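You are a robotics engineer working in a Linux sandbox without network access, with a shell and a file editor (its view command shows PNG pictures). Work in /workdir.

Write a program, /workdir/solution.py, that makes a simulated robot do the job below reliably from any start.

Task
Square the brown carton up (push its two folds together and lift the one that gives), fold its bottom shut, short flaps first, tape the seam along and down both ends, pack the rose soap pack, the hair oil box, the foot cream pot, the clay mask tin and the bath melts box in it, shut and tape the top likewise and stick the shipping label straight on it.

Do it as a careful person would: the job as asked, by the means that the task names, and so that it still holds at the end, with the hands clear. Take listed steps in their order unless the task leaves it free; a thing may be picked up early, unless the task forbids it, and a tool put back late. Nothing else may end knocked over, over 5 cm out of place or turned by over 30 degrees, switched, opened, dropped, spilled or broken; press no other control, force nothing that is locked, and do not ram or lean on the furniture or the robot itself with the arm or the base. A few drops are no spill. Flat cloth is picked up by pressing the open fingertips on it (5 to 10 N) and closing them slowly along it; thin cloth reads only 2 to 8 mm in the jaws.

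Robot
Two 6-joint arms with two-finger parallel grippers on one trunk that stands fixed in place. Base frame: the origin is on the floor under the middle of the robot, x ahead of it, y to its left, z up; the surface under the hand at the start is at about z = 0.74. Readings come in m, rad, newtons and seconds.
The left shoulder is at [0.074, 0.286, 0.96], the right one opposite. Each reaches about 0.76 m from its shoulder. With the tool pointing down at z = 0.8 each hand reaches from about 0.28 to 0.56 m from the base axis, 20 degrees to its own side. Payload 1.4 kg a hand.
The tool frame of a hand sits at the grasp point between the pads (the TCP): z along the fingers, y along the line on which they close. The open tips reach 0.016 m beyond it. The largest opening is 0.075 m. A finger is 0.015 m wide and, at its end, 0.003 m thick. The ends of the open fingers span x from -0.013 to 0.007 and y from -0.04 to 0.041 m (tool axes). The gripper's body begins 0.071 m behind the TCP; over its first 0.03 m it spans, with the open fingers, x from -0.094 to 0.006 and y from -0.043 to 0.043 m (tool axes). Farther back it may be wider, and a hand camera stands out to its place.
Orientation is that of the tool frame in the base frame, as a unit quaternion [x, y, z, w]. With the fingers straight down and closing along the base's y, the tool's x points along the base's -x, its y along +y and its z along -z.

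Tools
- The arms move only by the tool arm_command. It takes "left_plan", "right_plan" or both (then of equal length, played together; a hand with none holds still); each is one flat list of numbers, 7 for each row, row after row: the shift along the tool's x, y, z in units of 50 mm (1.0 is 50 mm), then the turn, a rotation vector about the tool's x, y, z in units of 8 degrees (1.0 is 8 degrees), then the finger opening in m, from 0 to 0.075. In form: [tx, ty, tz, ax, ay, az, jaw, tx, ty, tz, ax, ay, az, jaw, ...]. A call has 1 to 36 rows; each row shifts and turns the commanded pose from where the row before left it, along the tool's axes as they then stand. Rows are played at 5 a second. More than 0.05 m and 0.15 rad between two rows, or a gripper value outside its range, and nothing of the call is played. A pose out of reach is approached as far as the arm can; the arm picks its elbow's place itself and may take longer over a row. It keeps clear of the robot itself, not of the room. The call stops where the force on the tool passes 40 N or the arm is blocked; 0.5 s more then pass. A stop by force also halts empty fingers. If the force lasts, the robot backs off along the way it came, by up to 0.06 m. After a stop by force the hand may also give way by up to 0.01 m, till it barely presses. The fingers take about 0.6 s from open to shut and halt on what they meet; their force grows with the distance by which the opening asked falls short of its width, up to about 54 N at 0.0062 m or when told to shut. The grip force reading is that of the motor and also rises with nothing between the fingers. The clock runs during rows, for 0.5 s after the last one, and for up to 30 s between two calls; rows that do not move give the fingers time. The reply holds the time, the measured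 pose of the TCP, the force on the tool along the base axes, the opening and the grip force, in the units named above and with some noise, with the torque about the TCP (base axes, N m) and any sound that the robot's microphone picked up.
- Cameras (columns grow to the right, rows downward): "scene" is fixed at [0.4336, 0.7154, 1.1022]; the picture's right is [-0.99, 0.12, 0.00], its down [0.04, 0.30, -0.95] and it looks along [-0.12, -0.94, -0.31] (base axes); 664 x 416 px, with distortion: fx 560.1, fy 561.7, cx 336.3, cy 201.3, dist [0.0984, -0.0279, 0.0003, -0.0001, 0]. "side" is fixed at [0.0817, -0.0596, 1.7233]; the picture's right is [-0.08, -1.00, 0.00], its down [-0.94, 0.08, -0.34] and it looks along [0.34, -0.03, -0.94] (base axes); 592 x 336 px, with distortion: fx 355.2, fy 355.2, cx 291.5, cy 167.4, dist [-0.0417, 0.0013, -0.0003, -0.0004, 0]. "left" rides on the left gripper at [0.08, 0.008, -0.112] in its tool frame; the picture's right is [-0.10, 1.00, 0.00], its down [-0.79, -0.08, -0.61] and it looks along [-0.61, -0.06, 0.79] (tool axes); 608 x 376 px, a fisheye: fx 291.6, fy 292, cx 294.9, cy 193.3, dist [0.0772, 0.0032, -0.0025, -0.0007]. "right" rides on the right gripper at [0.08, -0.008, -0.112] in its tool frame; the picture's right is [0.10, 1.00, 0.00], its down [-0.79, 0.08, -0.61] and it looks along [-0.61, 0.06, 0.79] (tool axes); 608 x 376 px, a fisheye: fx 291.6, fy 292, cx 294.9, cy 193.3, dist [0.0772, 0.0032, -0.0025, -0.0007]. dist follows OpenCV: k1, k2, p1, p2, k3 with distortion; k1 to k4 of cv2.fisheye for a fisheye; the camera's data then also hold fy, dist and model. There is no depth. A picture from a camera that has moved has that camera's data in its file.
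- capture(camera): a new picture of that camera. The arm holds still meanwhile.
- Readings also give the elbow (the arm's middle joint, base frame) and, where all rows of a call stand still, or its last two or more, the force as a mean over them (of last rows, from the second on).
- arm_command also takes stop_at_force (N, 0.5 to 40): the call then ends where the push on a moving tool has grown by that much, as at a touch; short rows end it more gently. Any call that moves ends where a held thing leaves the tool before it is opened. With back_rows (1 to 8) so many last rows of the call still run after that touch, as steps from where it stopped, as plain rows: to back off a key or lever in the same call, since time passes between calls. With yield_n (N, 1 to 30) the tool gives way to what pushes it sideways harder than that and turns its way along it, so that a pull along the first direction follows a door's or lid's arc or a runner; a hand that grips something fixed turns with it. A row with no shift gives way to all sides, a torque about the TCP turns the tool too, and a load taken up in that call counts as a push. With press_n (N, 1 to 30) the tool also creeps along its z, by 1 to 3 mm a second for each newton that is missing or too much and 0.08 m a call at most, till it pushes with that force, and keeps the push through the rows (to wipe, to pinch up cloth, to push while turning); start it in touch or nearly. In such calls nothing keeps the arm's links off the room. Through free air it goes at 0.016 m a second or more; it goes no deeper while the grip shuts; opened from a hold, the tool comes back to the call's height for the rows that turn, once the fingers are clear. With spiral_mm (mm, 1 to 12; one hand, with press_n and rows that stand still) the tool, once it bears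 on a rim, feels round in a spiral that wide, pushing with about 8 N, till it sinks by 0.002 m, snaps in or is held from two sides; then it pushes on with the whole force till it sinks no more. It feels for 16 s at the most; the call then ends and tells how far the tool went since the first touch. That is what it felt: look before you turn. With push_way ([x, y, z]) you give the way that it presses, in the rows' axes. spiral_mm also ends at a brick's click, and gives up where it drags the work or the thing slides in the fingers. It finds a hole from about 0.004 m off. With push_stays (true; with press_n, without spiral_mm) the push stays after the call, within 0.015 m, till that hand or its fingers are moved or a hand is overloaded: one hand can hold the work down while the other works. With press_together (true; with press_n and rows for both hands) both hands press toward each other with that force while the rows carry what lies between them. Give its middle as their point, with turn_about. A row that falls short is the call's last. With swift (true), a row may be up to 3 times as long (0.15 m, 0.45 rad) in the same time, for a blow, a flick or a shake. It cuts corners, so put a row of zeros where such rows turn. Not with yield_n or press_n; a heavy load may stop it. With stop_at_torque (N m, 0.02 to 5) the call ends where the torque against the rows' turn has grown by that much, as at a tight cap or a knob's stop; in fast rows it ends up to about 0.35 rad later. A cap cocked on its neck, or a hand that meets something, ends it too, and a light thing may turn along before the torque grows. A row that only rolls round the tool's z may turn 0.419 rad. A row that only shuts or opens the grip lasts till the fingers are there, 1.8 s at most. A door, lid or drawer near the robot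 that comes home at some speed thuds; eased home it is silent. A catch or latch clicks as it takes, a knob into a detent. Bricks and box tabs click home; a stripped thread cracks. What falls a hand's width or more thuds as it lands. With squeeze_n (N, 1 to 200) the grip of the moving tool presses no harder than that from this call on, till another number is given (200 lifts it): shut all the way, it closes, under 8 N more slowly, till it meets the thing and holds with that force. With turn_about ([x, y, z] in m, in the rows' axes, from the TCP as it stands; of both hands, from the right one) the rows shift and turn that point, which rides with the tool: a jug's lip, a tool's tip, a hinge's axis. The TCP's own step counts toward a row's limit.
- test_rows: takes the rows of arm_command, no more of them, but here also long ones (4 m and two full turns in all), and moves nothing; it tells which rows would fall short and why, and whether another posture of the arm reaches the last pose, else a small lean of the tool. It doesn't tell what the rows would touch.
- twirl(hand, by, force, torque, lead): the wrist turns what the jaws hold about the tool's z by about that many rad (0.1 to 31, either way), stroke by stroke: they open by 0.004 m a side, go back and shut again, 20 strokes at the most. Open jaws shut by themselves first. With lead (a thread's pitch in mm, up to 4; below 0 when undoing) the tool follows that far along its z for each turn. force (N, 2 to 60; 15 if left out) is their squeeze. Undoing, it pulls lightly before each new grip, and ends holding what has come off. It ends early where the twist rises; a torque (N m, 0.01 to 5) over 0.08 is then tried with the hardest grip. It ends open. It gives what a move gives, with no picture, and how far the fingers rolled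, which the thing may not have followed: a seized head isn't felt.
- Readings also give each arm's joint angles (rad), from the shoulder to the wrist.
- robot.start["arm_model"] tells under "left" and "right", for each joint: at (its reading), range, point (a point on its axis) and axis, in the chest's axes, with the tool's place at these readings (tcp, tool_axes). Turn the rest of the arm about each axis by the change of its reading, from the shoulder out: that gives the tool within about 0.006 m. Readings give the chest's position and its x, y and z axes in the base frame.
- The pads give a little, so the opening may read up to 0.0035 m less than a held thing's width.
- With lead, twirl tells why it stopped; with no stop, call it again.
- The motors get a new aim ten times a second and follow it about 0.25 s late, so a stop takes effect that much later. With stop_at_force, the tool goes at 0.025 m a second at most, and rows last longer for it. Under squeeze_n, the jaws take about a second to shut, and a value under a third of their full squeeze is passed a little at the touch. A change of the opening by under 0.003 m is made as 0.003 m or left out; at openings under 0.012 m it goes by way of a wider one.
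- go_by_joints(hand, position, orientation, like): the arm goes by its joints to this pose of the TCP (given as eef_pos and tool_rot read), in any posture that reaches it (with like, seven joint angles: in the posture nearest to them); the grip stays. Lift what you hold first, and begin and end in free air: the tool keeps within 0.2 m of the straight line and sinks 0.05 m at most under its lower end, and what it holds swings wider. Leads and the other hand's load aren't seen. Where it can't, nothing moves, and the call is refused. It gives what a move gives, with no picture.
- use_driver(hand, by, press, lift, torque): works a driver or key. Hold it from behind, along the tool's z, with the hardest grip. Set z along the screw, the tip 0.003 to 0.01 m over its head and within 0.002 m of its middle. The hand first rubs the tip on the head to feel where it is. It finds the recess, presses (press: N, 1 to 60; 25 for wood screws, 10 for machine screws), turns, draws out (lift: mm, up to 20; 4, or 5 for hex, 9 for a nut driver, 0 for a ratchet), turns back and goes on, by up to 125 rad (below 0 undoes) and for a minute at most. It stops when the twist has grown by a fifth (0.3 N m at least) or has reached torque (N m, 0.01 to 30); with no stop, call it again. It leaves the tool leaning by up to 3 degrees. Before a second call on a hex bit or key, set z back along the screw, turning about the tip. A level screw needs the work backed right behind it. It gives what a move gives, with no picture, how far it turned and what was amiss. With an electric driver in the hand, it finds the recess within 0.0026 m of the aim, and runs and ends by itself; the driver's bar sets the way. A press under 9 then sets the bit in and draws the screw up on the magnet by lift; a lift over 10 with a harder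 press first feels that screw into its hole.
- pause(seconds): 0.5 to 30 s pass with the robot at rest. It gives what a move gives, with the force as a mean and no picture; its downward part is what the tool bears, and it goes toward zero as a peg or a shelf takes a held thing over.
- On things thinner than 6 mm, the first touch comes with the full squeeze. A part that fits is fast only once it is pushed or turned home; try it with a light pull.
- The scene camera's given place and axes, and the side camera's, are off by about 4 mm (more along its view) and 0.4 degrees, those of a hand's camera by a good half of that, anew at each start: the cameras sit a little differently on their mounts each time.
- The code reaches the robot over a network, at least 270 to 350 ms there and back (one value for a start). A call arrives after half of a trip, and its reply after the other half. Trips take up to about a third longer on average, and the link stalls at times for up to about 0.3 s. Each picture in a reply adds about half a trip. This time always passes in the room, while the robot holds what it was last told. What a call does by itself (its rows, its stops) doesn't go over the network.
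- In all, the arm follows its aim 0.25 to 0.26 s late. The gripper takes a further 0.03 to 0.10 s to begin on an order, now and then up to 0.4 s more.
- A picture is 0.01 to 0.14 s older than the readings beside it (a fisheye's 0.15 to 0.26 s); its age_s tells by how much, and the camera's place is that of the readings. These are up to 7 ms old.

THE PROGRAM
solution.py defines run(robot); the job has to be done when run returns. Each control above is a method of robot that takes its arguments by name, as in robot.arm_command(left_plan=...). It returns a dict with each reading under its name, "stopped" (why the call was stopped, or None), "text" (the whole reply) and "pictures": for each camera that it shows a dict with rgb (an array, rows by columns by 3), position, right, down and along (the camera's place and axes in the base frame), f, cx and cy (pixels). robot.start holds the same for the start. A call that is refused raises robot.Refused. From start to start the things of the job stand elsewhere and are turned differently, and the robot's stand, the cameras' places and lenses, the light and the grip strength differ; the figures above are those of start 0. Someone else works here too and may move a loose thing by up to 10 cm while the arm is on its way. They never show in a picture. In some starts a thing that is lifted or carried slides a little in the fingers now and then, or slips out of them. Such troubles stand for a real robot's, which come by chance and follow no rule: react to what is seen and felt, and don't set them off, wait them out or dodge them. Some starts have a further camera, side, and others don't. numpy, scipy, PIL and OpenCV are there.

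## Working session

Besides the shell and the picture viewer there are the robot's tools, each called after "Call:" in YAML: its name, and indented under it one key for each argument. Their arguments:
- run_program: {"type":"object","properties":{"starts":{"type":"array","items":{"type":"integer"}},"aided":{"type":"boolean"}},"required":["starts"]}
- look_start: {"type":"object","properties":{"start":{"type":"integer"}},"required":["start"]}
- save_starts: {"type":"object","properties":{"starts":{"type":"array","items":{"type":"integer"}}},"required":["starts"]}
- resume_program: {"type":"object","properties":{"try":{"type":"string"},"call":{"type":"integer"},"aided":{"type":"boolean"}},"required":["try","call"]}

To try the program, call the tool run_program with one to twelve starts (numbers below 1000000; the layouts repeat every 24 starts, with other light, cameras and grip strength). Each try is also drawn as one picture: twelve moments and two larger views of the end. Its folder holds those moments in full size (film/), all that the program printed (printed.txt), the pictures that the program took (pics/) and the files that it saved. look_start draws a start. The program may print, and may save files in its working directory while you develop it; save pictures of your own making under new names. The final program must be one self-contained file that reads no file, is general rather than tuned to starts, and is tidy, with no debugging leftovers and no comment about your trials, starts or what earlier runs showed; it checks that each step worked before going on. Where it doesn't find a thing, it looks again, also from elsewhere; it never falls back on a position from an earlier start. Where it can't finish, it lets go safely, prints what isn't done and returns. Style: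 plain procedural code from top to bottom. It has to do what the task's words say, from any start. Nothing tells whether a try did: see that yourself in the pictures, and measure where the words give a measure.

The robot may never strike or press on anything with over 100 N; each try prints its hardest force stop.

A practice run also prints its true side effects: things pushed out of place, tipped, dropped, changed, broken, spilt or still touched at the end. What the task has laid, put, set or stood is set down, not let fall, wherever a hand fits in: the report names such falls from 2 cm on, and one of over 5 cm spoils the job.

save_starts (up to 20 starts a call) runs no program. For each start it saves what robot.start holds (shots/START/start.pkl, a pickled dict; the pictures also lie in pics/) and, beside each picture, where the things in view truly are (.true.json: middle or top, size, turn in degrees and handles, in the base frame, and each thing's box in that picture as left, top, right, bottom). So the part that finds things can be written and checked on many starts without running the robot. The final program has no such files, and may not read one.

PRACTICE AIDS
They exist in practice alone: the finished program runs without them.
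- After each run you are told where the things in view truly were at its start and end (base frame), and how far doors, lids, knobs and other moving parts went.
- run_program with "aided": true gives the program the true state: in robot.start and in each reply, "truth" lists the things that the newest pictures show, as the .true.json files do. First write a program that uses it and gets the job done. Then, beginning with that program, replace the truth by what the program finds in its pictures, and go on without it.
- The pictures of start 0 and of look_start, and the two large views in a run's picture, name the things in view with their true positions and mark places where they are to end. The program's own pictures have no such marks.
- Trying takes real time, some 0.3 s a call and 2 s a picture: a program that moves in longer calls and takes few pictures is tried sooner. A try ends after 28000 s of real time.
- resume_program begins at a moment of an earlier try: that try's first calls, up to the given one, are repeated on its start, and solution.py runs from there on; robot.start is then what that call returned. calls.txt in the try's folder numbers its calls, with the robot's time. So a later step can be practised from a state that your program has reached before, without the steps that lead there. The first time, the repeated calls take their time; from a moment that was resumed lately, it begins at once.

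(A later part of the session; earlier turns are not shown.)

```bash
cd /workdir; cat src/p4_vision.py src/p5_fit.py src/p6_things.py
```

```text
# ------------------------------------------------------------------ pictures

def given_frame(shot):
    R = np.array([shot["right"], shot["down"], shot["along"]], float).T
    return frame(shot["position"], Rotation.from_matrix(R).as_matrix())


def camera_frame(pic, fault):
    """Where a camera truly was, given the faults of its arm or of its stand."""
    if pic["name"] in HANDS:
        tool = true_chain(pic["name"], pic["q"], fault)[0]
        return tool @ S["mount"][pic["name"]] @ nudge(fault[12:18])
    return pic["given"] @ nudge(fault)


def project(pic, points, T=None):
    T = pic["T"] if T is None else T
    seen = (points - T[:3, 3]) @ T[:3, :3]
    k = pic["dist"]
    if pic["model"] == "fisheye":
        r = np.hypot(seen[..., 0], seen[..., 1]) + 1e-12
        t = np.arctan2(r, seen[..., 2])
        scale = t * np.polyval([*k[::-1], 1], np.minimum(t * t, 2.5)) / r
        x, y = seen[..., 0] * scale, seen[..., 1] * scale
    else:
        depth = np.maximum(seen[..., 2], 1e-3)
        a, b = seen[..., 0] / depth, seen[..., 1] / depth
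        r2 = np.minimum(a * a + b * b, 1.5)
        scale = np.polyval([k[4], k[1], k[0], 1], r2)
        x = a * scale + 2 * k[2] * a * b + k[3] * (r2 + 2 * a * a)
        y = b * scale + 2 * k[3] * a * b + k[2] * (r2 + 2 * b * b)
    return np.stack([pic["f"] * x + pic["cx"], pic["fy"] * y + pic["cy"]], -1)


def sight_lines(pic, pixels):
    """Directions through pixels, in the camera's axes."""
    K = np.array([[pic["f"], 0, pic["cx"]], [0, pic["fy"], pic["cy"]], [0, 0, 1]])
    lens = cv2.fisheye if pic["model"] == "fisheye" else cv2
    plain = lens.undistortPoints(np.reshape(pixels, (-1, 1, 2)).astype(float), K, pic["dist"])
    return unit(np.c_[plain[:, 0], np.ones(len(plain))])


def develop(pic):
    """Place the camera by the present calibration, and blot out the robot."""
    name = pic["name"]
    pic["T"] = camera_frame(pic, S["fault"].get(name, np.zeros(6)))
    pic["eye"] = pic["T"][:3, 3]
    pic["free"] = np.ones(pic["rgb"].shape[:2], np.uint8)
    for hand, (q, opening) in pic["arms"].items():
        balls = arm_balls(hand, q, opening, with_load=False)
        balls = balls if pic["held"][hand] is None else np.vstack(
            [balls, put(true_chain(hand, q)[0], pic["held"][hand])])
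        balls[:, 3] += 0.002 if hand == name else 0.007
        rays = balls[:, :3] - pic["eye"]
        balls = balls[unit(rays) @ pic["T"][:3, 2] > 0.2]
        rays = balls[:, :3] - pic["eye"]
        across = unit(np.cross(rays, pic["T"][:3, 1]))
        rim = sum(wave(np.arange(0, 360, 30))[:, None] * side[:, None]
                  for wave, side in ((cos, across), (sin, unit(np.cross(rays, across)))))
        outlines = project(pic, balls[:, None, :3] + 1.05 * balls[:, None, 3:] * rim)
        for outline in outlines[np.linalg.norm(rays, axis=1) > 1.5 * balls[:, 3]]:
            cv2.fillConvexPoly(pic["free"], outline.clip(-9999, 9999).astype(np.int32), 0)
    logs = np.log(cv2.GaussianBlur(pic["rgb"].astype(np.float32), (0, 0), 0.7) + 8)
    pic["tone"] = logs @ np.float32([[1 / 3, 1, 0], [1 / 3, -1, 1], [1 / 3, 0, -1]])
    return pic


def snap(name):
    """A new picture. Its tone holds brightness, redness and yellowness as logarithms."""
    shot = S["robot"].capture(camera=name)["pictures"][name]
    pic = {key: shot[key] for key in ("rgb", "f", "cx", "cy")}
    pic.update(name=name, given=given_frame(shot), fy=shot.get("fy", shot["f"]),
               model=shot.get("model"), dist=np.array(shot.get("dist", np.zeros(5)), float),
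               arms={hand: (joints(hand), width(hand)) for hand in HANDS},
               held=dict(S["held"]))
    if name in HANDS:
        pic["q"] = solve_arm(name, pic["given"] @ inverse(S["mount"][name]))[0]
    #D keep_pic(pic)
    return develop(pic)


def fixed_cameras():
    return [name for name in S["robot"].start["pictures"] if name not in HANDS]


# ------------------------------------------------- fitting shapes to pictures

def prism(corners):
    """Face normals, edges and the two faces at each edge of a unit prism."""
    n = len(corners)
    ring = np.c_[corners, np.zeros(n)]
    middles = (ring + np.roll(ring, -1, 0)) / 2
    normals = np.vstack([middles / (middles ** 2).sum(1)[:, None], Z, -Z])
    edges, faces = [], []
    for k in range(n):
        a, b = ring[k], ring[(k + 1) % n]
        edges += [(a + Z, b + Z), (a - Z, b - Z), (a - Z, a + Z)]
        faces += [(k, n), (k, n + 1), (k, (k - 1) % n)]
    return normals, np.array(edges), np.array(faces)


PRISMS = {False: prism(np.array([[1, 1], [-1, 1], [-1, -1], [1, -1]])),
          True: prism(1.005 * np.c_[cos(np.arange(20) * 18), sin(np.arange(20) * 18)])}


def crosses(eye, ends, shape):
    """Which of the lines from the eye to the ends pass through a block."""
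    T, half, is_round = shape
    normals = PRISMS[is_round][0] / np.maximum(half - 0.0005, 0.0002) @ T[:3, :3].T
    rate = (ends - eye) @ normals.T + 1e-12
    t = (1 - normals @ (eye - T[:3, 3])) / rate
    enter, leave = np.where(rate < 0, t, 0).max(1), np.where(rate > 0, t, 1).min(1)
    return enter < leave


def in_view(pic, points):
    """Pixels of points, and whether they are in the picture and not behind the robot."""
    pixels = project(pic, points)
    column, row = np.moveaxis(np.round(pixels).astype(int), -1, 0)
    rows, columns = pic["free"].shape
    inside = (column > 2) & (column < columns - 3) & (row > 2) & (row < rows - 3)
    inside &= unit(points - pic["eye"]) @ pic["T"][:3, 2] > (0.4 if pic["name"] in HANDS else 0.7)
    column, row = column * inside, row * inside
    return (row, column), inside & (pic["free"][row, column] > 0)


def edge_marks(pic, blocks, cover):
    """Marks along the edges that should show: their block, place on it and direction."""
    marks = []
    for k, (T, half, is_round) in enumerate(blocks):
        normals, edges, faces = PRISMS[is_round]
        eye = apply(inverse(T), pic["eye"])
        facing = (normals @ (eye / half) > 1)[faces].sum(1)
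        sharp = (half.min() > 0.005) & ~(is_round & (faces[:, 1] < len(normals) - 2))
        spacing = max(0.007, 9 * np.linalg.norm(eye) / pic["f"])
        for a, b in edges[(facing == 1) | (facing == 2) & sharp] * half:
            length = np.linalg.norm(b - a)
            n = int(length / spacing + 0.5) or int(is_round and length > 0.003)
            marks += [[k, *(a + (b - a) * (i + 0.5) / n), *(b - a) / length] for i in range(n)]
    marks = np.array(marks).reshape(-1, 7)
    points = mark_points(blocks, marks)
    rays = unit(points - pic["eye"])
    keep = in_view(pic, points)[1]
    for k, shape in enumerate(blocks):
        keep &= (marks[:, 0] == k) | ~crosses(pic["eye"], points + 0.02 * rays, shape)
    for shape in cover:
        keep &= ~crosses(pic["eye"], points - 0.002 * rays, shape)
    return marks[keep]


def mark_points(blocks, marks, along=0.0):
    T = np.array([shape[0] for shape in blocks])[marks[:, 0].astype(int)]
    return np.einsum("nij,nj->ni", T[:, :3, :3], marks[:, 1:4] + along * marks[:, 4:]) + T[:, :3, 3]


def find_edges(pic, blocks, marks, reach):
    """For each mark the best edge within reach pixels: its pixel, normal and weight."""
    at = project(pic, mark_points(blocks, marks))
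    along = unit(project(pic, mark_points(blocks, marks, 0.001)) - at)
    normal = along[:, ::-1] * [1, -1]
    offsets = np.arange(-reach - 1.5, reach + 1.6, 0.5)
    spots = (at[:, None, None] + offsets[:, None, None] * normal[:, None, None]
             + np.arange(-2, 3)[:, None] * along[:, None, None])
    maps = np.float32(spots.reshape(len(at), -1, 2))
    tone = cv2.remap(pic["tone"], maps, None, cv2.INTER_LINEAR).reshape(len(at), -1, 5, 3).mean(2)
    free = cv2.remap(pic["free"], maps, None, cv2.INTER_NEAREST).reshape(len(at), -1, 5).min(2)
    change = np.linalg.norm((tone[:, 4:] - tone[:, :-4]) * [0.5, 2.2, 1.3], axis=2)
    change *= free[:, 4:] * free[:, :-4]
    before, here, after = change[:, :-2], change[:, 1:-1], change[:, 2:]
    offsets = offsets[3:-3]
    score = (np.minimum(here, 0.3) ** 0.7 * (here >= before) * (here > after)
             * np.exp(-0.85 * (offsets / reach) ** 2))
    best = np.arange(len(at)), score.argmax(1)
    fine = 0.25 * (after - before)[best] / np.maximum((2 * here - after - before)[best], 1e-6)
    weight = np.clip((here[best] - 0.03) / 0.08, 0, 1) * (score[best] > 0)
    return at + normal * (offsets[best[1]] + np.clip(fine, -1, 1))[:, None], normal, weight


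def robust_step(misses, v, prior, spread, weights, scale):
    """One Gauss-Newton step that pays little heed to misses well over scale."""
    now = misses(v)
    slopes = np.array([(misses(v + d) - now) * 1000 for d in np.diag(spread) / 1000]).T
    step = np.zeros(len(v))
    for _ in range(6):
        w = weights / (1 + ((now + slopes @ step) / scale) ** 2) / (2.5 * scale) ** 2
        normal = slopes.T @ (slopes * w[:, None]) + np.eye(len(v))
        step = -np.linalg.solve(normal, slopes.T @ (now * w) + (v - prior) / spread)
    return v + step * spread, now + slopes @ step, spread * np.diag(np.linalg.inv(normal)) ** 0.5


def sightings(pics, blocks, cover, reach):
    found = []
    for k, pic in enumerate(pics):
        marks = edge_marks(pic, blocks, cover)
        if len(marks):
            found.append((k, marks, *find_edges(pic, blocks, marks, reach)))
    return found


def edge_misses(pics, frames, blocks, found):
    return np.concatenate([
        ((project(pics[k], mark_points(blocks, marks), frames[k]) - pixels) * normals).sum(1)
        for k, marks, pixels, normals, _ in found])


def fit(pics, shape, guess, spread, cover=(), reaches=(8, 5, 3, 2.5)):
    """Fit shape(*values) to the edges. Gives the values, the share of edges met and the doubt."""
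    v, spread = np.array(guess, float), np.array(spread, float)
    frames = [pic["T"] for pic in pics]
    for reach in reaches:
        found = sightings(pics, shape(*v), cover, reach)
        if not found:
            return v, 0.0, spread
        weights = np.concatenate([each[-1] for each in found])
        v, left, doubt = robust_step(lambda w: edge_misses(pics, frames, shape(*w), found),
                                     v, np.array(guess), spread, weights, 0.3 * reach)
    return v, (weights * (np.abs(left) < 1.4)).sum() / (len(weights) + 10), doubt


def balance(pics):
    """Take each camera's white from the bare table, which is less red than the carton on it."""
    spots = grid(np.arange(0.3, 0.64, 0.01), np.arange(-0.6, 0.15, 0.01), [TABLE])
    for name in {pic["name"] for pic in pics}:
        tones = np.vstack([pic["tone"][row[seen], column[seen]] for pic in pics
                           for (row, column), seen in [in_view(pic, spots)] if pic["name"] == name])
        reds = np.arange(-0.3, 0.5, 0.005)[:, None]
        wood, carton = (np.abs(tones[:, 1] - reds - more) < 0.025 for more in (0, 0.115))
        tones = tones[wood[np.argmax(wood.sum(1) * carton.sum(1))]]
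        S["white"][name] = np.median(tones[tones[:, 0] > np.percentile(tones[:, 0], 40)], 0)


def likeness(pic, colours):
    """How much each pixel is like one of some colours (mean tone, spread)."""
    tone = pic["tone"] - np.float32(S["white"][pic["name"]])
    return np.max([np.exp(-0.5 * (((tone - np.float32(mean)) / np.float32(spread)) ** 2).sum(2))
                   for mean, spread in colours], 0)


def filling(blocks, n=4):
    """Points that fill some blocks."""
    points = []
    for T, half, is_round in blocks:
        cube = grid(*[np.linspace(-0.85, 0.85, n) if size > 0.006 else [0] for size in half])
        if is_round:
            cube = cube[np.hypot(cube[:, 0], cube[:, 1]) < 0.95]
        points.append(apply(T, cube * half))
    return np.vstack(points)


def colour_scores(pics, maps, points):
    """For each set of points (sets, points, 3), how well it lies on its colour."""
    total, count = 0.0, 0.15 * points.shape[1]
    for pic, like in zip(pics, maps):
        pixels, seen = in_view(pic, points)
        total, count = total + (like[pixels] * seen).sum(1), count + seen.sum(1)
    return total / count


def search(pics, parts, places, steps, count=1):
    """The level places (x, y, yaw) at which parts (points, colours, weight) show best."""
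    maps = [[likeness(pic, colours) for pic in pics] for _, colours, _ in parts]

    def scores_of(some):
        frames = flat(*some.T)
        return np.prod([(colour_scores(pics, like, apply(frames, points)) + 0.01) ** weight
                        for (points, _, weight), like in zip(parts, maps)], 0)

    places = np.array(places, float)
    scores, found = scores_of(places), []
    while len(found) < count and scores.max() > -1:
        best = places[scores.argmax()]
        scores[np.linalg.norm((places - best) * [1, 1, 0.001], axis=1) < 0.07] = -1
        for part in (0.5, 0.25, 0.125):
            near = best + part * grid(*[(-d, 0, d) if d else (0,) for d in steps])
            values = scores_of(near)
            best = near[values.argmax()]
        found.append((best, values.max()))
    return found


# ------------------------------------------------------ the things of the job

# Colours are lists of (tone over that of the table, spread).
CARD = [((-0.4, 0.125, 0.155), (0.7, 0.055, 0.11))]
WOOD = [((-0.1, 0, 0.02), (0.45, 0.05, 0.08))]
TEAL = [((-0.6, -0.62, -0.14), (0.6, 0.2, 0.1))]
TAPE = [((-0.5, 0.25, 0.4), (0.6, 0.1, 0.16))]
PAPER = [((0.28, -0.07, -0.16), (0.5, 0.06, 0.09))]
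SLATE = [((-1.2, -0.11, -0.2), (0.4, 0.07, 0.1))]
# Size, whether round, and colours.
GOODS = {
    "rose soap pack": ((0.078, 0.05, 0.028), False, [((0.1, 0.07, -0.17), (0.6, 0.06, 0.07)),
                                                     ((-0.7, 0.45, -0.25), (0.6, 0.2, 0.12))]),
    "hair oil box": ((0.092, 0.034, 0.034), False, [((-0.2, 0.1, 0.5), (0.7, 0.08, 0.14))]),
    "foot cream pot": ((0.05, 0.05, 0.038), True, [((0.3, -0.07, -0.18), (0.4, 0.06, 0.09))]),
    "clay mask tin": ((0.054, 0.054, 0.028), True, [((-0.5, -0.39, 0.08), (0.6, 0.12, 0.13))]),
    "bath melts box": ((0.056, 0.046, 0.036), False, [((-0.4, -0.22, -0.39), (0.8, 0.07, 0.11))])}
GUN_HEIGHT = TABLE + 0.03


def lying_frame(x, y, yaw, shear):
    """The middle of a carton whose near wall lies on the table at (x, y)."""
    middle = (HALF_WIDTH + BOARD / 2) * np.array([cos(shear), 0, sin(shear)]) + BOARD / 2 * Z
    return flat(x, y, yaw, TABLE) @ frame(middle, turn(X, 90))


def flat_carton(x, y, yaw):
    """Two layers of board, each of a short and a long panel with their flaps."""
    blocks = []
    for start, end, low, slope in ((-0.105, 0.105, 0, 0), (0.105, 0.255, 0, 2),
                                   (-0.105, 0.045, 0.004, 2), (0.045, 0.255, 0.009, 0)):
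        panel = flat(x, y, yaw, TABLE) @ frame([start, 0, low], turn(Y, -slope))
        reach = HALF_HEIGHT + FLAP - 0.002 * slope
        blocks.append(block((0, end - start), (-reach, reach), (0, BOARD), panel))
    return blocks


def good_blocks(name, x, y, yaw, z=TABLE):
    (length, across, height), is_round, _ = GOODS[name]
    return [block((-length / 2, length / 2), (-across / 2, across / 2), (0, height),
                  flat(x, y, yaw, z), is_round)]


def feeder_blocks(x, y, yaw):
    """The label at (x, y), with its length along the heading, and the feeder under it."""
    T = flat(x, y, yaw, TABLE)
    return [block((-0.057, 0.057), (-0.038, 0.038), (0.0748, 0.0754), T),
            block((-0.022, 0.085), (-0.06, 0.06), (0, 0.074), T)]


def gun_blocks(x, y, yaw):
    """Roll, handle and roller of the tape gun that lies with its roller at (x, y)."""
    T = flat(x, y, yaw, GUN_HEIGHT)
    return [block((-0.157, -0.049), (0.006, 0.114), (-0.024, 0.024), T, True),
            block((-0.29, -0.163), (0.0205, 0.0425), (-0.016, 0.018), T),
            block((-0.012, 0.012), (-0.012, 0.012), (-0.024, 0.024), T, True)]


def card_blocks(x, y, yaw):
    """The instruction card that leans at the back of the table, and the room behind it."""
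    T = flat(x, y, yaw, TABLE)
    return [block((0, 0.003), (-0.21, 0.21), (0, 0.3), T @ frame(R=turn(Y, 27))),
            block((0.03, 0.3), (-0.21, 0.21), (0, 0.04), T)]


def ring(x, y, z, along, across, n=10):
    angles = np.arange(n) * 360 / n
    return np.c_[x + along * cos(angles), y + across * sin(angles), np.full(n, z)]


def look_of(name):
    """A thing's shape, its coloured parts, and the headings (from, to, step) it may have."""
    if name == "carton":
        return flat_carton, [(filling(flat_carton(0, 0, 0)[2:]), CARD, 1)], (-130, -45, 12)
    if name == "card":
        before = np.vstack([grid([-0.02], np.linspace(-0.2, 0.2, 7), [TABLE]),
                            grid([0, 0.03], [-0.24, 0.24], [TABLE])])
        return (lambda x, y, yaw: card_blocks(x, y, yaw)[:1],
                [(filling(card_blocks(0, 0, 0)[:1], 5), PAPER, 0.7), (before, WOOD, 0.3)],
                (-30, 31, 10))
    if name == "gun":
        top = GUN_HEIGHT + 0.024
        return gun_blocks, [(filling(gun_blocks(0, 0, 0)[1:2], 3), TEAL, 0.4),
                            (ring(-0.103, 0.06, top, 0.022, 0.022, 6), TEAL, 0.3),
                            (ring(-0.103, 0.06, top, 0.046, 0.046), TAPE, 0.3)], (-50, 70, 10)
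    if name == "label":
        label, feeder = feeder_blocks(0, 0, 0)
        return (lambda x, y, yaw: feeder_blocks(x, y, yaw)[:1],
                [(filling([label]), PAPER, 0.5), (filling([feeder], 3), SLATE + PAPER, 0.3),
                 (ring(0.03, 0, TABLE + 0.02, 0.05, 0.05), SLATE, 0.2)], (-60, 70, 15))
    (length, across, height), is_round, colours = GOODS[name]
    around = ring(0, 0, TABLE, 0.6 * length + 0.025, 0.6 * across + 0.025)
    return (lambda x, y, yaw: good_blocks(name, x, y, yaw),
            [(filling(good_blocks(name, 0, 0, 0), 3), colours, 0.65), (around, WOOD, 0.35)],
            (0, 1, 0) if is_round else (0, 180, 30))


def locate(name, pics, xs, ys, count=3):
    """The best place of a thing within ranges of x and y, and how well it fits there."""
    shape, parts, (first, last, step) = look_of(name)
    cover = [b for other, some in S["things"].items() if other != name for b in some]
    pitch = 0.02 if name in GOODS else 0.03
    places = grid(np.arange(*xs, pitch), np.arange(*ys, pitch), np.arange(first, last, step or 1))
    middle = np.mean([T[:3, 3] for T, _, _ in shape(0, 0, 0)], 0)
    taken = block_gap(put(flat(*places.T), np.array([[*middle, 0.015]])), cover) < 0
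    places, best = places[~taken], (0.0, None)
    starts = search(pics, parts, places, (pitch, pitch, step), count)
    if last == 180:
        starts += [(starts[0][0] + [0, 0, more], starts[0][1]) for more in (-22, 22, 90)]
    for place, colour in starts:
        place, share, _ = fit(pics, shape, place, (0.015, 0.015, step or 0.01), cover,
                              (12, 8, 5, 3, 2.5))
        best = max(best, (min(colour, 0.4) * 2.5 * share, place), key=lambda each: each[0])
    return best[1], best[0]


def table_edge(pics):
    """How far ahead the table begins."""
    xs = np.arange(0.1, 0.5, 0.004)
    lines = grid(xs, np.arange(-0.5, 0.15, 0.02), [TABLE]).reshape(len(xs), -1, 3)
    wood = colour_scores(pics, [likeness(pic, WOOD) for pic in pics], lines)
    return xs[np.argmax(wood[4:] - wood[:-4] + 0.5 * wood[4:] - xs[:-4] - wood[:-4]) + 2]


def remember(name, place):
    whole = {"label": feeder_blocks, "card": card_blocks}.get(name, look_of(name)[0])
    S["places"][name], S["things"][name] = place, whole(*place)
```

```bash
cd /workdir; cat src/p7_survey.py src/p8_square.py src/dev.py build.py exp/r.py exp/pop.py exp/survey.py lg.sh
```

```text
# ------------------------------------------------------- survey and calibration

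# Postures (degrees) that look at the table and show up the faults of each joint.
SURVEY = {
    "left": [[8, 30, 129, 73, 19, 45], [0, 26, 158, -77, 16, 68], [15, 44, 123, -71, 28, -98],
             [13, 57, 48, 72, 32, -81], [36, 37, 74, 50, 52, 56], [62, 46, 65, 75, 120, 67],
             [74, 47, 71, 79, 132, -79], [68, 49, 65, 60, 140, -106],
             [52, -27, 164, -36, 130, -38], [42, -27, 149, -21, 77, 111]],
    "right": [[-8, -28, 138, 64, 95, 54], [-22, -8, 168, -26, 32, 57], [-20, 11, 166, -54, 29, -104],
              [-22, -19, 125, 14, 49, -93], [-17, 54, 44, 79, 86, -75], [-3, 58, 47, 79, 46, 58],
              [54, 40, 97, 68, 151, 39], [71, 37, 102, -5, 168, 108], [68, 31, 114, 77, 145, -96],
              [20, 0, 110, 50, 95, 0]]}


def survey_pictures():
    S["things"] = {"unseen": [block((0.15, 0.9), (-0.8, 0.8), (TABLE, 0.83))],
                   "card": card_blocks(0.53, -0.4, 0) + card_blocks(0.53, 0, 0)}
    for hand in HANDS:
        park(hand)
    pics = [snap(name) for name in fixed_cameras()]
    for hand in HANDS:
        for q in np.radians(SURVEY[hand]):
            travel(hand, true_chain(hand, q)[0], exact=False)
            pics.append(snap(hand))
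        park(hand)
    return pics


# An arm's faults: joint offsets, footing, camera mount, sag and play of the joints.
USUAL_FAULT = np.r_[0, 0.25, 0, 0, 0, 0, 0.001, 0, 0, 0, -0.85, 0, 0.001, 0, 0.001, 0, 0, 0,
                    0.037, 0.043, 0.37, 0.7, 0.1, 0.04, 0, 0.11, 0.08, 0.05]
FAULT_SPREAD = np.r_[0.5, 0.4, 0.4, 3, 2, 2, [0.0012] * 3, 0.1, 0.4, 0.01, 0.0015, 0.0015,
                     0.0025, [0.2] * 3, 0.01, 0.03, 0.07, 0.2, 0.4, [0.06] * 5]
STAND_SPREAD = np.r_[[0.005] * 3, [0.4] * 3]


def matched_features(pics):
    """Pairs of sight lines (picture, picture, line, line) to the same spot of the room."""
    sift = cv2.SIFT_create(contrastThreshold=0.02)
    features = {}
    for k, pic in enumerate(pics):
        if pic["name"] in HANDS:
            grey = cv2.resize(cv2.cvtColor(pic["rgb"], cv2.COLOR_RGB2GRAY), None,
                              fx=1.5, fy=1.5, interpolation=cv2.INTER_CUBIC)
            free = cv2.resize(cv2.erode(pic["free"], np.ones((7, 7))), grey.shape[::-1])
            spots, looks = sift.detectAndCompute(grey, free)
            if len(spots) > 5:
                pixels = (np.array([spot.pt for spot in spots]) + 0.25) / 1.5 - 0.5
                features[k] = sight_lines(pic, pixels), np.sqrt(looks / looks.sum(1)[:, None])
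    pairs = []
    for i, j in itertools.combinations(features, 2):
        unlike = 1 - features[i][1] @ features[j][1].T
        best, ranked = unlike.argmin(1), np.sort(unlike, 1)
        good = (ranked[:, 0] < 0.55 * ranked[:, 1]) & (unlike.argmin(0)[best] == range(len(best)))
        a, b = features[i][0][good], features[j][0][best[good]]
        A, B = pics[i]["T"], pics[j]["T"]
        skew = np.cross(a @ A[:3, :3].T, b @ B[:3, :3].T) @ unit(B[:3, 3] - A[:3, 3])
        pairs += [(i, j, *a[k], *b[k]) for k in np.flatnonzero(np.abs(skew) < 0.15)[:40]]
    return np.array(pairs)


def pair_misses(frames, pairs):
    """By how many pixels the two sight lines of each pair pass each other."""
    A, B = frames[pairs[:, 0].astype(int)], frames[pairs[:, 1].astype(int)]
    a = np.einsum("nij,nj->ni", A[:, :3, :3], pairs[:, 2:5])
    b = np.einsum("nij,nj->ni", B[:, :3, :3], pairs[:, 5:8])
    base = unit(B[:, :3, 3] - A[:, :3, 3])
    norm = np.sqrt(2.001 - (a * base).sum(1) ** 2 - (b * base).sum(1) ** 2)
    return 290 * (np.cross(a, b) * base).sum(1) / norm


def calibrate(pics, pairs, things, reaches):
    """Fit the faults of arms and cameras, and the places of things {name: shape}."""
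    cameras = [*HANDS, *fixed_cameras()]
    spreads = [FAULT_SPREAD if name in HANDS else STAND_SPREAD for name in cameras]
    spreads += [[0.02, 0.02, 5]] * len(things)
    cuts = np.cumsum([len(each) for each in spreads])[:-1]
    spread = np.concatenate(spreads)
    v = np.concatenate([S["fault"].get(name, np.zeros(6)) for name in cameras]
                       + [S["places"][name] for name in things])
    prior = np.r_[USUAL_FAULT, USUAL_FAULT, 0 * v[56:cuts[len(cameras) - 1] if things else None],
                  v[len(v) - 3 * len(things):]]
    groups = {name: [k for k, pic in enumerate(pics) if pic["name"] == name] for name in cameras}

    def unpack(w):
        values = dict(zip([*cameras, *things], np.split(w, cuts)))
        frames = np.zeros((len(pics), 4, 4))
        for name, group in groups.items():
            every = {key: np.array([pics[k].get(key) for k in group]) for key in ("q", "given")}
            frames[group] = camera_frame(dict(every, name=name), values[name])
        return values, frames, [b for name in things for b in things[name](*values[name])]

    def misses(w):
        _, frames, blocks = unpack(w)
        edges = edge_misses(pics, frames, blocks, found) if found else []
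        return np.r_[pair_misses(frames, pairs), edges]

    for reach in reaches:
        found = sightings(pics, unpack(v)[2], (), reach) if things else []
        weights = np.concatenate([np.ones(len(pairs))] + [0.5 * each[-1] for each in found])
        v, left, _ = robust_step(misses, v, prior, spread, weights, 0.3 * reach)
        values, frames, _ = unpack(v)
        for pic, T in zip(pics, frames):
            pic["T"], pic["eye"] = T, T[:3, 3]
        #D log("calibrate", reach, len(pairs), len(left) - len(pairs), np.median(np.abs(left[:len(pairs)])).round(2), np.median(np.abs(left[len(pairs):])).round(2) if found else "")
    S["fault"].update({name: values[name] for name in cameras})
    S["places"].update({name: values[name] for name in things})
    for pic in pics:
        develop(pic)
    return np.mean(np.abs(left) < 1.5)


def survey(pics):
    """Calibrate arms and cameras on the room, and find all things of the job."""
    S["things"] = {}
    pairs = matched_features(pics)
    calibrate(pics, pairs, {}, (50, 25, 12, 6, 4))
    balance(pics)
    place, quality = locate("carton", pics, (0.22, 0.65), (-0.42, 0.1), 2)
    if quality < 0.15:
        raise Failed("the flat carton is not seen")
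    S["places"]["carton"] = place
    calibrate(pics, pairs, {"carton": flat_carton}, (16, 10, 6, 4, 3))
    remember("carton", S["places"]["carton"])
    S["edge"] = edge = table_edge(pics)
    for name in ("card", "label", "gun", *GOODS):
        xs, ys = {"card": ((edge + 0.25, edge + 0.6), (-0.5, 0.15)),
                  "gun": ((edge + 0.2, edge + 0.55), (-0.8, -0.2))}.get(
                      name, ((edge, edge + 0.5), (-0.35, 0.45)))
        place, quality = locate(name, pics, xs, ys)
        #D log("found", name, place, "%.2f" % quality)
        if quality > 0.15:
            remember(name, place)


# ------------------------------------------------------- squaring the carton up

def leaning(C, lean, out):
    """Tool axes that point down, lean toward the carton's left end and reach outward."""
    v = C[:3, 1]
    return turn(v, lean) @ pointing(sin(out) * v - cos(out) * Z, -v)


def crack_open(level):
    """The left fingertips stop one fold; the right ones lift the other and push till it gives."""
    C = flat(*S["places"]["carton"], TABLE)
    u = C[:3, 0]

    def stop(out, t, lean, s=-0.113, z=0.0, push=None):
        return touch("left", apply(C, [s, t, z]), leaning(C, -lean, out), (0.007, 0.003), push)

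    def lifter(out, t, s, z, push=None):
        return touch("right", apply(C, [s, t, z]), leaning(C, 20, out), (0.007, 0.003), push)

    def stop_poses(*how):
        return [stop(*how, -0.115, 0.01), stop(*how, -0.125, 0.1)]

    def lifter_poses(*how):
        return [lifter(*how, 0.26, 0.01), lifter(*how, 0.26, 0.08), lifter(*how, 0.18, 0.13)]

    skip = ("carton", "table", "arm")
    L, _ = choose("left", stop_poses, grid([15, 30, 45], [-0.02, -0.04, 0.02], [30, 35, 24]),
                  0, skip, 0.008)
    R, _ = choose("right", lifter_poses, grid([20, 35, 5], [-0.01, -0.035, 0.02]), 0, skip, 0.008)
    travel("left", stop(*L, z=0.06), 0.0)
    travel("right", lifter(*R, 0.261, 0.07), 0.0)
    move(stop(*L, z=0.006), lifter(*R, 0.262, 0.008))
    settle(*HANDS, within=0.001)
    feel("left", -0.012 * Z)
    #D log("   left touch z %.4f" % (apply(pose("left"), [0.007, 0.003, 0.016])[2] - TABLE))
    feel("right", -0.012 * Z)
    #D log("   right touch z %.4f" % (apply(pose("right"), [0.007, -0.003, 0.016])[2] - TABLE))
    move(stop(*L, push=-3 * Z), lifter(*R, 0.26, level), step=0.005)
    for s in (0.26, 0.254):
        move(right=lifter(*R, s, level), step=0.005)
        settle("right", within=0.0007)
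        #D log("   tip", (apply(inverse(C) @ pose("right"), [0.007, 0.003, 0.016]) * 1000).round(1))

    def pushed(height, newtons):
        reach = np.sqrt(0.36 ** 2 - height ** 2)
        along = (reach * u + height * Z) / 0.36
        return (stop(*L, push=0.7 * max(newtons - 4, 0) * u - 3 * Z),
                lifter(*R, reach - 0.109, height + level, -newtons * along))

    def gap():
        return np.linalg.norm(apply(pose("left"), [0.007, -0.003, 0.016])
                              - apply(pose("right"), [0.007, 0.003, 0.016]))

    for height, newtons in ((0, 0), (0.002, 4), (0.02, 6), (0.1, 7)):
        move(*pushed(height, newtons), step=0.005 + height / 8)
        #D if height < 0.01: log("   tip", (apply(inverse(C) @ pose("right"), [0.007, 0.003, 0.016]) * 1000).round(1))
    #D show("lift %.3f" % gap()); tru()
    before = gap()
    for newtons in (12, 15, 18, 21, 24, 27):
        move(*pushed(0.1, newtons), step=0.005)
        if gap() < before - 0.012:
            break
    #D show("push %d %.3f" % (newtons, gap())); tru()
    if gap() < before - 0.012:
        for shear, push in ((50, 5), (62, 3), (50, 0), (25, 0)):
            move(stop(*L, push=-3 * Z),
                 lifter(*R, 0.103 + 0.15 * cos(shear), 0.002 + 0.15 * sin(shear), -push * u), step=0.012)
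            #D if shear == 62: show("62"); tru()
    else:
        move(*zip(pushed(0.1, 5), pushed(0.005, 3)), step=0.015)
    move([stop(*L, -0.118, 0.005), stop(*L, -0.12, 0.08)],
         [lifter(*R, 0.262, 0.05), lifter(*R, 0.262, 0.1)])
    #D return shear_now(tru()) > 8


def push_square():
    """The open right hand takes the upper corner and leans the tube well past square."""
    C = flat(*S["places"]["carton"], TABLE)
    u = C[:3, 0]

    def on_arc(out, t, shear, push=None):
        depth = np.interp(shear, [30, 60, 105, 135], [0.012, 0.02, 0.02, 0.014])
        lean = np.degrees(np.arcsin(depth / OPEN)) + np.interp(shear, [45, 75], [4, 0])
        s, z = 0.105 + 0.15 * cos(shear), 0.0037 + 0.15 * sin(shear)
        if shear > 90 - lean:
            s += (0.004 + (0.004 - depth) * cos(shear)) / sin(shear)
        else:
            s += 0.004 * sin(shear) - (depth - 0.004 - 0.004 * cos(shear)) * np.tan(np.radians(lean))
        return touch("right", apply(C, [s, t, z + 0.004 - depth]), leaning(C, lean, out), (0.007, -OPEN / 2), push)


# ---- development aids
import builtins, pickle, os, time, json
np.set_printoptions(precision=3, suppress=True, linewidth=200)
D = dict(n=0, pics=[], truth={}, quiet=False)
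def log(*a):
    if D.get('stdout'): builtins.print(*a)
    elif not D['quiet']:
        with open('log.txt', 'a') as f: builtins.print(*a, file=f)
def show(tag=''):
    log('[%d] %s t=%.0f' % (D['n'], tag, S['reading']['t']), *['| %s %d %d %d F %d %d %d w%.1f' % (h[0], *np.round(pose(h)[:3, 3] * 1000), *np.round(force(h)), width(h) * 1000) for h in HANDS])
def keep_pic(pic):
    pic['n'] = D['n']; pic['truth'] = dict(D['truth']); pic['tag'] = '%d %s' % (D['n'], pic['name'])
    D['pics'].append({k: v for k, v in pic.items() if k not in ('tone', 'free')})
def check_path(hand, q, room):
    if room.min() < 0: log('   UNREACHABLE', hand, np.round(np.degrees(q[room.argmin()])), '%.2f' % room.min())
    g = ball_gap(arm_balls(hand, q[-1:]), arm_balls(OTHER[hand], joints_for(OTHER[hand], S['aim'][OTHER[hand]])[0])).min()
    if g < 0.005: log('   CLOSE arms %.3f' % g)
class Proxy:
    def __init__(s, r): s.r = r; s.start = r.start; s.Refused = r.Refused; s.take(r.start)
    def take(s, r):
        if 'truth' in r: D['truth'] = {t['name']: t for t in r['truth']}; D.setdefault('seen', {}).update(D['truth'])
    def __getattr__(s, name):
        def f(**kw):
            r = getattr(s.r, name)(**kw); D['n'] += 1
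            if name == 'capture': s.take(r)
            if r.get('stopped'): log('   [%d] STOPPED' % D['n'], r['stopped'][:100])
            h = [l for l in r.get('text', '').splitlines() if l.startswith('heard')]
            if h: log('   [%d]' % D['n'], *h)
            return r
        return f
def save_pics():
    pickle.dump((D['pics'], {k: v for k, v in S.items() if k != 'robot'}), open('pics.pkl', 'wb'))
def mark(name):
    log('== %s at call %d t=%.0f' % (name, D['n'], S['reading']['t']))
    pickle.dump(({k: v for k, v in S.items() if k != 'robot'}, {k: v for k, v in D.items() if k != 'pics'}), open('mark_%s.pkl' % name, 'wb'))
def restore(robot, folder, name):
    s, d = pickle.load(open('%s/mark_%s.pkl' % (folder, name), 'rb')); S.clear(); S.update(s); D.update(d); S['robot'] = Proxy(robot)
def start_no():
    return int(os.getcwd().split('start')[-1].split('_')[0])
def tru(cam='scene'):
    S['robot'].capture(camera=cam); T=D['truth']; c=T.get('brown carton',{}); nm=lambda k:k[13]+({'w':'W','b':'B','t':'T'}[k[13:].split()[1][0]])
    log('     true',c.get('centre'),c.get('yaw'),'tilt',c.get('tilt'),' '.join('%s=%d'%(nm(k),t['now']) for k,t in sorted(T.items(),key=lambda kv:nm(kv[0])[::-1] if 'now' in kv[1] else '') if 'now' in t))
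    return T
def shear_now(T):
    for k in('right','left','back'):
        if 'brown carton %s wall'%k in T: a=T['brown carton %s wall'%k]['now']; return 180-a if k=='back' else a
    return 0
"""build.py final | build.py EXP [text to add] | imported: load()"""
import sys,glob,re,os
os.chdir(os.path.dirname(os.path.abspath(__file__)))
def parts(): return ''.join(open(f).read() for f in sorted(glob.glob('src/p*.py')))
def dev(): return re.sub(r'#D ','',parts())+'\n'+open('src/dev.py').read()
open('lib.py','w').write(dev())
if __name__=='__main__':
    a=sys.argv[1:]
    if a and a[0]=='final': open('solution.py','w').write(re.sub(r'^ *#D .*\n','',parts(),flags=re.M).rstrip()+'\n')
    elif a: open('solution.py','w').write(dev()+'\n'+open(a[0]).read()+'\n'+'\n'.join(a[1:])+'\n')
import glob
def run(robot):
    restore(robot, glob.glob('/workdir/runs/%s_start%d' % (FROM, start_no()))[0], MARK)
    try: GO()
    except Failed as e: log('FAILED', e)
    save_pics()
def GO():
    for level in (0.007, 0.0055, 0.0085):
        if crack_open(level): break
        for h in HANDS: park(h)
        pics = [snap(c) for c in fixed_cameras()]; remember('carton', fit(pics, flat_carton, S['places']['carton'], (0.02, 0.02, 5))[0])
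import glob
def run(robot):
    restore(robot, glob.glob('/workdir/runs/%s_start%d' % (FROM, start_no()))[0], MARK)
    try: GO()
    except Failed as e: log('FAILED', e)
    save_pics()
def run(robot):
    begin(Proxy(robot)); t=time.time(); survey_pictures(); show('%.0f s'%(time.time()-t)); save_pics()
#!/bin/bash
# lg.sh NNN [grep -v pattern]
cd /workdir; for d in $(ls -d runs/$1*); do echo "## $d"; grep -v "calibrate\|^found\|^travel${2:+\|$2}" $d/log.txt | sed "${KEEP:+#}s/[a-z][BT]=-\?[0-9] //g" | awk '/^     true/{sub(/^ +true/," T"); printf "%s",$0;next}{printf "\n%s",$0}' | cut -c1-${W:-165}; echo; grep -A12 Traceback $d/printed.txt | tail -6; done
```

```bash
cd /workdir; cat steps.py gunm.py; cat off.py tmp/fake.py; ls runs
```

```text
from dev import *
def at(h,c,R,pt,F=None):
    T=(c-R@A(pt),R); return T if F is None else loaded(h,T,c,A(F,float))
def frame(yaw,rho=0):
    R=turn(Z,yaw); return turn(-R[:,0],rho)@R
def lathe(c,yaw,rho,n0,lam,F,gapl=0,gapr=0,rl=(42,25)):
    R=frame(yaw,rho); u,v,w=R.T; n=turn(-u,rho+n0)@Z; l=np.radians(lam)
    RL=tool(u*np.cos(l)-n*np.sin(l),-n); y=turn(Z,yaw)[:,1]
    RR=turn(y,rl[0])@tool(y*np.tan(np.radians(rl[1]))-Z,-y)
    return at('left',c-(0.1085+gapl)*u,RL,[-0.008 if lam>0 else 0.007,0,0.016],F*u),at('right',c+(0.1085+gapr)*u,RR,[0.007,0.003,0.016],-F*u)
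def high(rho): r=np.radians(rho); return 0.74+0.123*abs(np.sin(r))+0.0785*abs(np.cos(r))
def both(seq,**kw): return move(left=[a for a,b in seq],right=[b for a,b in seq],**kw)
def tube():
    T=look(); a,b=[A(T['brown carton %s wall'%k]['centre']) if 'brown carton %s wall'%k in T else None for k in('left','right')]
    if a is None or b is None:
        for c in('scene','left','right'):
            cap(c); T=S['truth']
            a,b=[A(T['brown carton %s wall'%k]['centre']) if 'brown carton %s wall'%k in T else o for k,o in(('left',a),('right',b))]
            if a is not None and b is not None: break
    print('   walls',a,b); return (a+b)/2,np.degrees(np.arctan2(*(b-a)[[1,0]]))
def pins(c,yaw,F,gap=0,rl=(45,20),ll=(45,20)):
    u,y,_=turn(Z,yaw).T
    RR=turn(y,rl[0])@tool(y*np.tan(np.radians(rl[1]))-Z,-y); RL=turn(y,-ll[0])@tool(y*np.tan(np.radians(ll[1]))-Z,-y)
    return at('left',c-(0.105+gap)*u,RL,[0.007,-0.003,0.016],F*u),at('right',c+(0.103+gap)*u,RR,[0.007,0.003,0.016],-F*u)
def flap_pose(hinge,yaw,phi,lam=35,s=-0.04,r=0.053,back=0):
    u,v,_=turn(Z,yaw).T; p,l=np.radians([phi,lam]); d=-v*np.cos(p)+Z*np.sin(p)
    z=u*np.cos(l)-d*np.sin(l); x=-(u*np.sin(l)+d*np.cos(l))
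    return hinge+s*u+r*d-back*z,tool(z,x)
def box():
    P={}
    for c in('side','scene','left','right'):
        cap(c); T=S['truth']
        for k,n in(('l','brown carton left wall'),('r','brown carton right wall'),('f','brown carton'),('b','brown carton back wall'),('i','brown carton inside')):
            if n in T: P[k]=T[n]
        if 'i' in P and ('l' in P or 'r' in P): break
        if 'f' in P and ('l' in P or 'r' in P): break
    carton(); f=P.get('f') or P['i']; yaw=f['yaw']; u=turn(Z,yaw)[:,0]
    c=A(P['l']['centre'])+0.105*u if 'l' in P else A(P['r']['centre'])-0.105*u
    print('   box',c,yaw); c[2]=0; return c,yaw
def pause(t): S['r']=S['robot'].pause(seconds=t); S['n']+=1
def fold(h,hinge,d,R,pt,a,r,F=0,side=0*Z):
    b=np.radians(a); n=d*np.cos(b)-Z*np.sin(b)
    return at(h,hinge+side+r*(d*np.sin(b)+Z*np.cos(b))-0.003*n,R,pt,F*n)
def right_flap(c,yaw,top):
    u,v,_=turn(Z,yaw).T; RL=tool(1.1*u-Z,-u); RR=tool(-Z+0.3*v,-v); hg=c+0.1067*u+top*Z
    stop=lambda g,z=0,F=None:at('left',c-(0.1085+g)*u+(top-0.012+z)*Z,RL,[-0.008,0,0.016],F)
    go(left=[stop(0.02,0.08)+(0.05,),stop(0.01)]); move(left=stop(0),keep=True); show('stop')
    go(right=[at('right',hg+0.04*u+0.095*Z,RR,[0,0,0.016])+(0,),at('right',hg+0.025*u+0.06*Z,RR,[0,0,0.016])])
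    for aa in(((0,1),(15,4)),((30,5),(45,5)),((60,5),(75,5),(90,4))):
        move(right=[fold('right',hg,-u,RR,[0,0,0.016],a,0.06,F) for a,F in aa],left=[stop(0,0,F*np.cos(np.radians(a))*u) for a,F in aa],step=0.015,keep=True); show('arc %d'%aa[-1][0]); look()
    RR=tool(-Z+0.18*v,-v)
    move(right=[fold('right',hg,-u,RR,[0,0,0.016],a,0.042,4,0.01*v) for a in(105,120,135)],step=0.015,keep=True); show('deep'); look('right')
    move(right=[fold('right',hg,-u,RR,[0,0,0.016],90,0.04),at('right',hg-0.04*u+0.1*Z,RR,[0,0,0.016])],left=[stop(0.02),stop(0.03,0.09)],keep=True); look()
def long_flaps(c,yaw,top):
    u,v,_=turn(Z,yaw).T; RL=tool(1.2*u-Z,-u); RR=tool(-Z+0.9*v,-v); hl,hr=c+0.0767*v+top*Z,c-0.0767*v+top*Z
    def two(a,r,F):
        k=np.clip(a/30-1,0,2)/2
        return fold('left',hl,-v,RL,[0.007*k,0,0.016],a,r,F,(0.008-0.05*k)*u),fold('right',hr,v,RR,[0.007*k-0.008*(1-k),0,0.016],a,r,F,0.045*k*u)
    a,b=two(-30,0.07,0)
    jgo('left',(a[0]+0.04*Z,a[1]),floor=top+0.085,jaw=0); jgo('right',(b[0]+0.04*Z,b[1]),floor=top+0.085,jaw=0); go(*two(-25,0.065,0)); show('beside'); look()
    for aa in(((0,2),(15,5)),((30,6),),((45,6),),((60,6),),((75,7),),((90,8),)):
        both([two(a,0.06,F) for a,F in aa],step=0.015,keep=True); show('arc %d'%aa[-1][0]); look()
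    cap('scene'); cap('left')
    return two
def chord(c,yaw,top,dz=0,sv=-0.008,su=0.0,lean=35,out=20):
    u,v,_=turn(Z,yaw).T; l=np.radians(lean); R=turn(u,out)@tool(-u*np.sin(l)-Z*np.cos(l),-u); sv-=dz*np.tan(np.radians(out))*0.5
    return at('right',c+(su-0.055)*u+sv*v+(top+0.002+dz)*Z,R,[-0.008,0,0.016])
def far_pinch(c,yaw,top,a,back=0,lam=15):
    return flap_pose(c+0.0767*turn(Z,yaw)[:,1]+(top+0.004)*Z,yaw,90-a,lam=lam,s=-0.095,r=0.047,back=back)
def straddle(c,yaw,top,dz,s=-0.08,lean=55,F=None):
    u,v,_=turn(Z,yaw).T; R=tool(np.tan(np.radians(lean))*u-Z,-u)
    return at('left',c+s*u+(top+0.006+dz)*Z,R,[0.007,0,0.016],F)
def near_left(c,yaw,top,a,r=0.052,F=0,s=-0.07,lean=55,w=0.05):
    u,v,_=turn(Z,yaw).T; R=tool(np.tan(np.radians(lean))*u-Z,-u)
    return fold('left',c-0.0767*v+(top+0.004)*Z,v,R,[0.007,-w/2,0.016],a,r,F,s*u)+(w,)
def far_right(c,yaw,top,a,r=0.045,F=0,s=0.02,out=12):
    u,v,_=turn(Z,yaw).T; R=tool(np.tan(np.radians(out))*v-Z,-v)
    return fold('right',c+0.0767*v+(top+0.004)*Z,-v,R,[0,0,0.016],a,r,F,s*u)
def near_pinch(c,yaw,top,a,back=0,lam=15):
    return flap_pose(c-0.0767*turn(Z,yaw)[:,1]+(top+0.004)*Z,yaw,90+a,lam=lam,s=-0.095,r=0.047,back=back)
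def press(c,yaw,top,side,a,r=0.05,F=0,s=0.02,out=12):
    u,v,_=turn(Z,yaw).T; R=tool(np.tan(np.radians(out))*v-Z,-v)
    return fold('right',c+side*0.0767*v+(top+0.004)*Z,-side*v,R,[0,0,0.016],a,r,F,s*u)
GG=grip_of(20,True,h=-0.195,u=-0.008)
def take_gun():
    G=(A([0.5615,-0.4472,0.771]),turn(Z,15.7))
    roll=G[0]+G[1]@[-0.105,0.06,0]; Q=turn(Z,9); T=comp((roll+Q@(G[0]-roll),Q@G[1]),GG)
    jgo('right',(T[0]+0.12*Z,T[1]),jaw=0.075,floor=0.93); go(right=T,step=0.015); grip('right',0.0); show('gripped')
    go(right=(T[0]+0.15*Z,T[1])); S['held']['right']=put(GUN_BALLS,inv(GG)); return T
def roller(c,yaw,s,z,al,F=None,sv=0):
    u,v,_=turn(Z,yaw).T; p=c+s*u+sv*v+z*Z; T=comp(gun_at(p,yaw,al),GG)
    return T if F is None else loaded('right',T,p,F[0]*u+F[1]*Z)
def gshow(t,c,yaw):
    show(t); G=comp(pose('right'),inv(GG)); print('     roller suv',(G[0]-c)@turn(Z,yaw),'alpha %.0f'%np.degrees(np.arctan2(-G[1][2,0],G[1][2,1])),'axle z %.3f'%G[1][2,2],S['r']['right_torque'])
def side_hold(c,yaw,top,dz=0,F=0,s=0.0,sv=0.058,a=0.8,b=0.7):
    u,v,_=turn(Z,yaw).T; R=tool(-Z+a*u-b*v,-u)
    return at('left',c+s*u+sv*v+(top+dz)*Z,R,[0.005,0,0.016],-F*Z)
import numpy as np
def circ(c,r,z,n=24): return [np.array([c[0]+r*np.cos(t),c[1]+r*np.sin(t),z]) for t in np.linspace(0,2*np.pi,n+1)]
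def poly(p): return list(zip(p,p[1:]))
def boxe(x,y,z):
    E=[]
    for a in x:
        for b in y: E.append((np.array([a,b,z[0]]),np.array([a,b,z[1]])))
    for a in x:
        for c in z: E.append((np.array([a,y[0],c]),np.array([a,y[1],c])))
    for b in y:
        for c in z: E.append((np.array([x[0],b,c]),np.array([x[1],b,c])))
    return E
def gun_edges():
    E=[]
    for z in(-0.024,0.024): E+=poly(circ((0,0),0.012,z,12))+poly(circ((-0.108,0.0594),0.054,z))
    E+=poly(circ((-0.108,0.0594),0.038,0.024))
    E+=boxe((-0.292,-0.166),(0.030,0.052),(-0.017,0.017))
    E+=[(np.array([-0.012,0.0245,-0.025]),np.array([-0.012,0.0245,0.025]))]
    return E
def place(E,p,R): return [(p+R@a,p+R@b) for a,b in E]
from kin import *
def gun_at(p,sig,al):
    s,a=np.radians([sig,al]); e=np.array([np.cos(s),np.sin(s),0]); Z=np.array([0,0,1.])
    h=np.cos(a)*e-np.sin(a)*Z; n=np.cos(a)*Z+np.sin(a)*e
    return np.array(p,float),np.c_[h,n,np.cross(h,n)]
def grip_of(lam,flip=False,h=-0.192,u=-0.006):
    l=np.radians(lam); R=tool([np.sin(l),0,-np.cos(l)],[1 if flip else -1,0,0]); return np.array([h,0.0335,u]),R
def comp(a,b): return a[0]+a[1]@b[0],a[1]@b[1]
def inv(a): return -a[1].T@a[0],a[1].T
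import sys,glob; sys.path[:0]=['/workdir','/workdir/tmp']
import lib; from lib import *; from fake import Fake; import model; from tools_m import montage
D['stdout']=1
def loadrun(k):
    d=sorted(glob.glob('runs/%s*'%k))[-1]; P,s=pickle.load(open(d+'/pics.pkl','rb')); n=int(d.split('start')[1]); S.clear(); S.update(s); S['robot']=Fake(n%24); S['fault']=dict.fromkeys(HANDS,USUAL_FAULT) if k.startswith('045') else S['fault']; return [develop(p) for p in P],n
def overlay(pic,blocks,cover=(),s=1,im=None):
    if im is None: im=cv2.resize(pic['rgb'][:,:,::-1],None,fx=s,fy=s,interpolation=cv2.INTER_CUBIC); e=cv2.resize(cv2.morphologyEx(pic['free'],cv2.MORPH_GRADIENT,np.ones((2,2))),im.shape[1::-1]); im[e>0]=(255,255,0)
    m=edge_marks(pic,blocks,cover)
    for p in (project(pic,mark_points(blocks,m))+0.5)*s-0.5: cv2.circle(im,tuple(np.round(p*8).astype(int).tolist()),10,(0,0,255),-1,cv2.LINE_AA,3)
    return im
def prep(n):
    P,s=pickle.load(open('tmp/prep%d.pkl'%n,'rb')); S.clear(); S.update(s); S['robot']=Fake(n%24); return P
def crops(pics,c,B,k,w=140,h=110,s=2,cover=()):
    sc=[in_view(p,c+grid([-.04,0,.04],[-.04,.04],[0]))[1].mean()**3/np.linalg.norm(p['eye']-c) for p in pics]; out=[]
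    for i in np.argsort(sc)[::-1][:k]:
        p=pics[i]; x,y=project(p,c[None])[0].astype(int); x0=np.clip(x-w,0,p['rgb'].shape[1]-2*w); y0=np.clip(y-h,0,p['rgb'].shape[0]-2*h); out.append(overlay(p,B,cover,s=s)[s*y0:s*(y0+2*h),s*x0:s*(x0+2*w)])
    return out
def ortho(pics,z=TABLE,x=(0.1,0.95),y=(-0.8,0.6),r=0.0025):
    xs=np.arange(x[1],x[0],-r); ys=np.arange(y[1],y[0],-r); P=np.stack([*np.meshgrid(xs,ys,indexing='ij'),np.full((len(xs),len(ys)),z)],-1); st=[]
    for p in pics:
        (a,b),s=in_view(p,P); im=p['rgb'][a,b].astype(np.float32); im[~s]=np.nan; st.append(im)
    import warnings; warnings.simplefilter('ignore'); im=np.nan_to_num(np.nanmedian(st,0))[:,:,::-1].astype(np.uint8).copy()
    for v in np.arange(0.1,1,0.1): cv2.line(im,(0,int((x[1]-v)/r)),(12,int((x[1]-v)/r)),(0,0,255))
    return im
import numpy as np, pickle
from scipy.spatial.transform import Rotation
class Fake:
    class Refused(Exception): pass
    def __init__(s,n):
        s.start=pickle.load(open('/workdir/shots/%d/start.pkl'%n,'rb')); s.r=dict(s.start); s.r.update(stopped=None,text=''); s.rows=0
    def arm_command(s,**kw):
        s.r=dict(s.r)
        for h in('left','right'):
            if h+'_plan' in kw:
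                p=np.array(s.r[h+'_eef_pos']); R=Rotation.from_quat(s.r[h+'_tool_rot']); P=np.reshape(kw[h+'_plan'],(-1,7))
                for row in P:
                    assert np.linalg.norm(row[:3])<=1 and np.linalg.norm(row[3:6])*8<=8.59,row
                    p=p+R.apply(row[:3]*0.05); R=R*Rotation.from_rotvec(row[3:6]*8,degrees=True)
                s.r[h+'_eef_pos']=p; s.r[h+'_tool_rot']=R.as_quat(); s.r[h+'_width']=row[6]
        s.r['t']+=len(P)*0.2+0.9; return s.r
    def pause(s,seconds): return s.r
    def capture(s,camera): return s.start
003_start3
004_start3
005_start3
006_start3
007_start3
008_start3
009_start0
009_start3
009_start6
011_start3
012_start3
013_start3
014_start3
015_start3
016_start3
017_start3
018_start3
019_start3
020_start3
021_start3
022_start3
023_start3
024_start3
025_start3
026_start3
027_start3
028_start3
029_start3
030_start3
031_start3
032_start3
033_start3
034_start3
035_start3
036_start3
037_start3
038_start3
039_start3
040_start3
041_start3
042_start3
043_start3
044_start3
045_start0
045_start17
045_start20
045_start23
045_start3
045_start6
046_start0
046_start17
046_start3
046_start6
047_start3
048_start3
```

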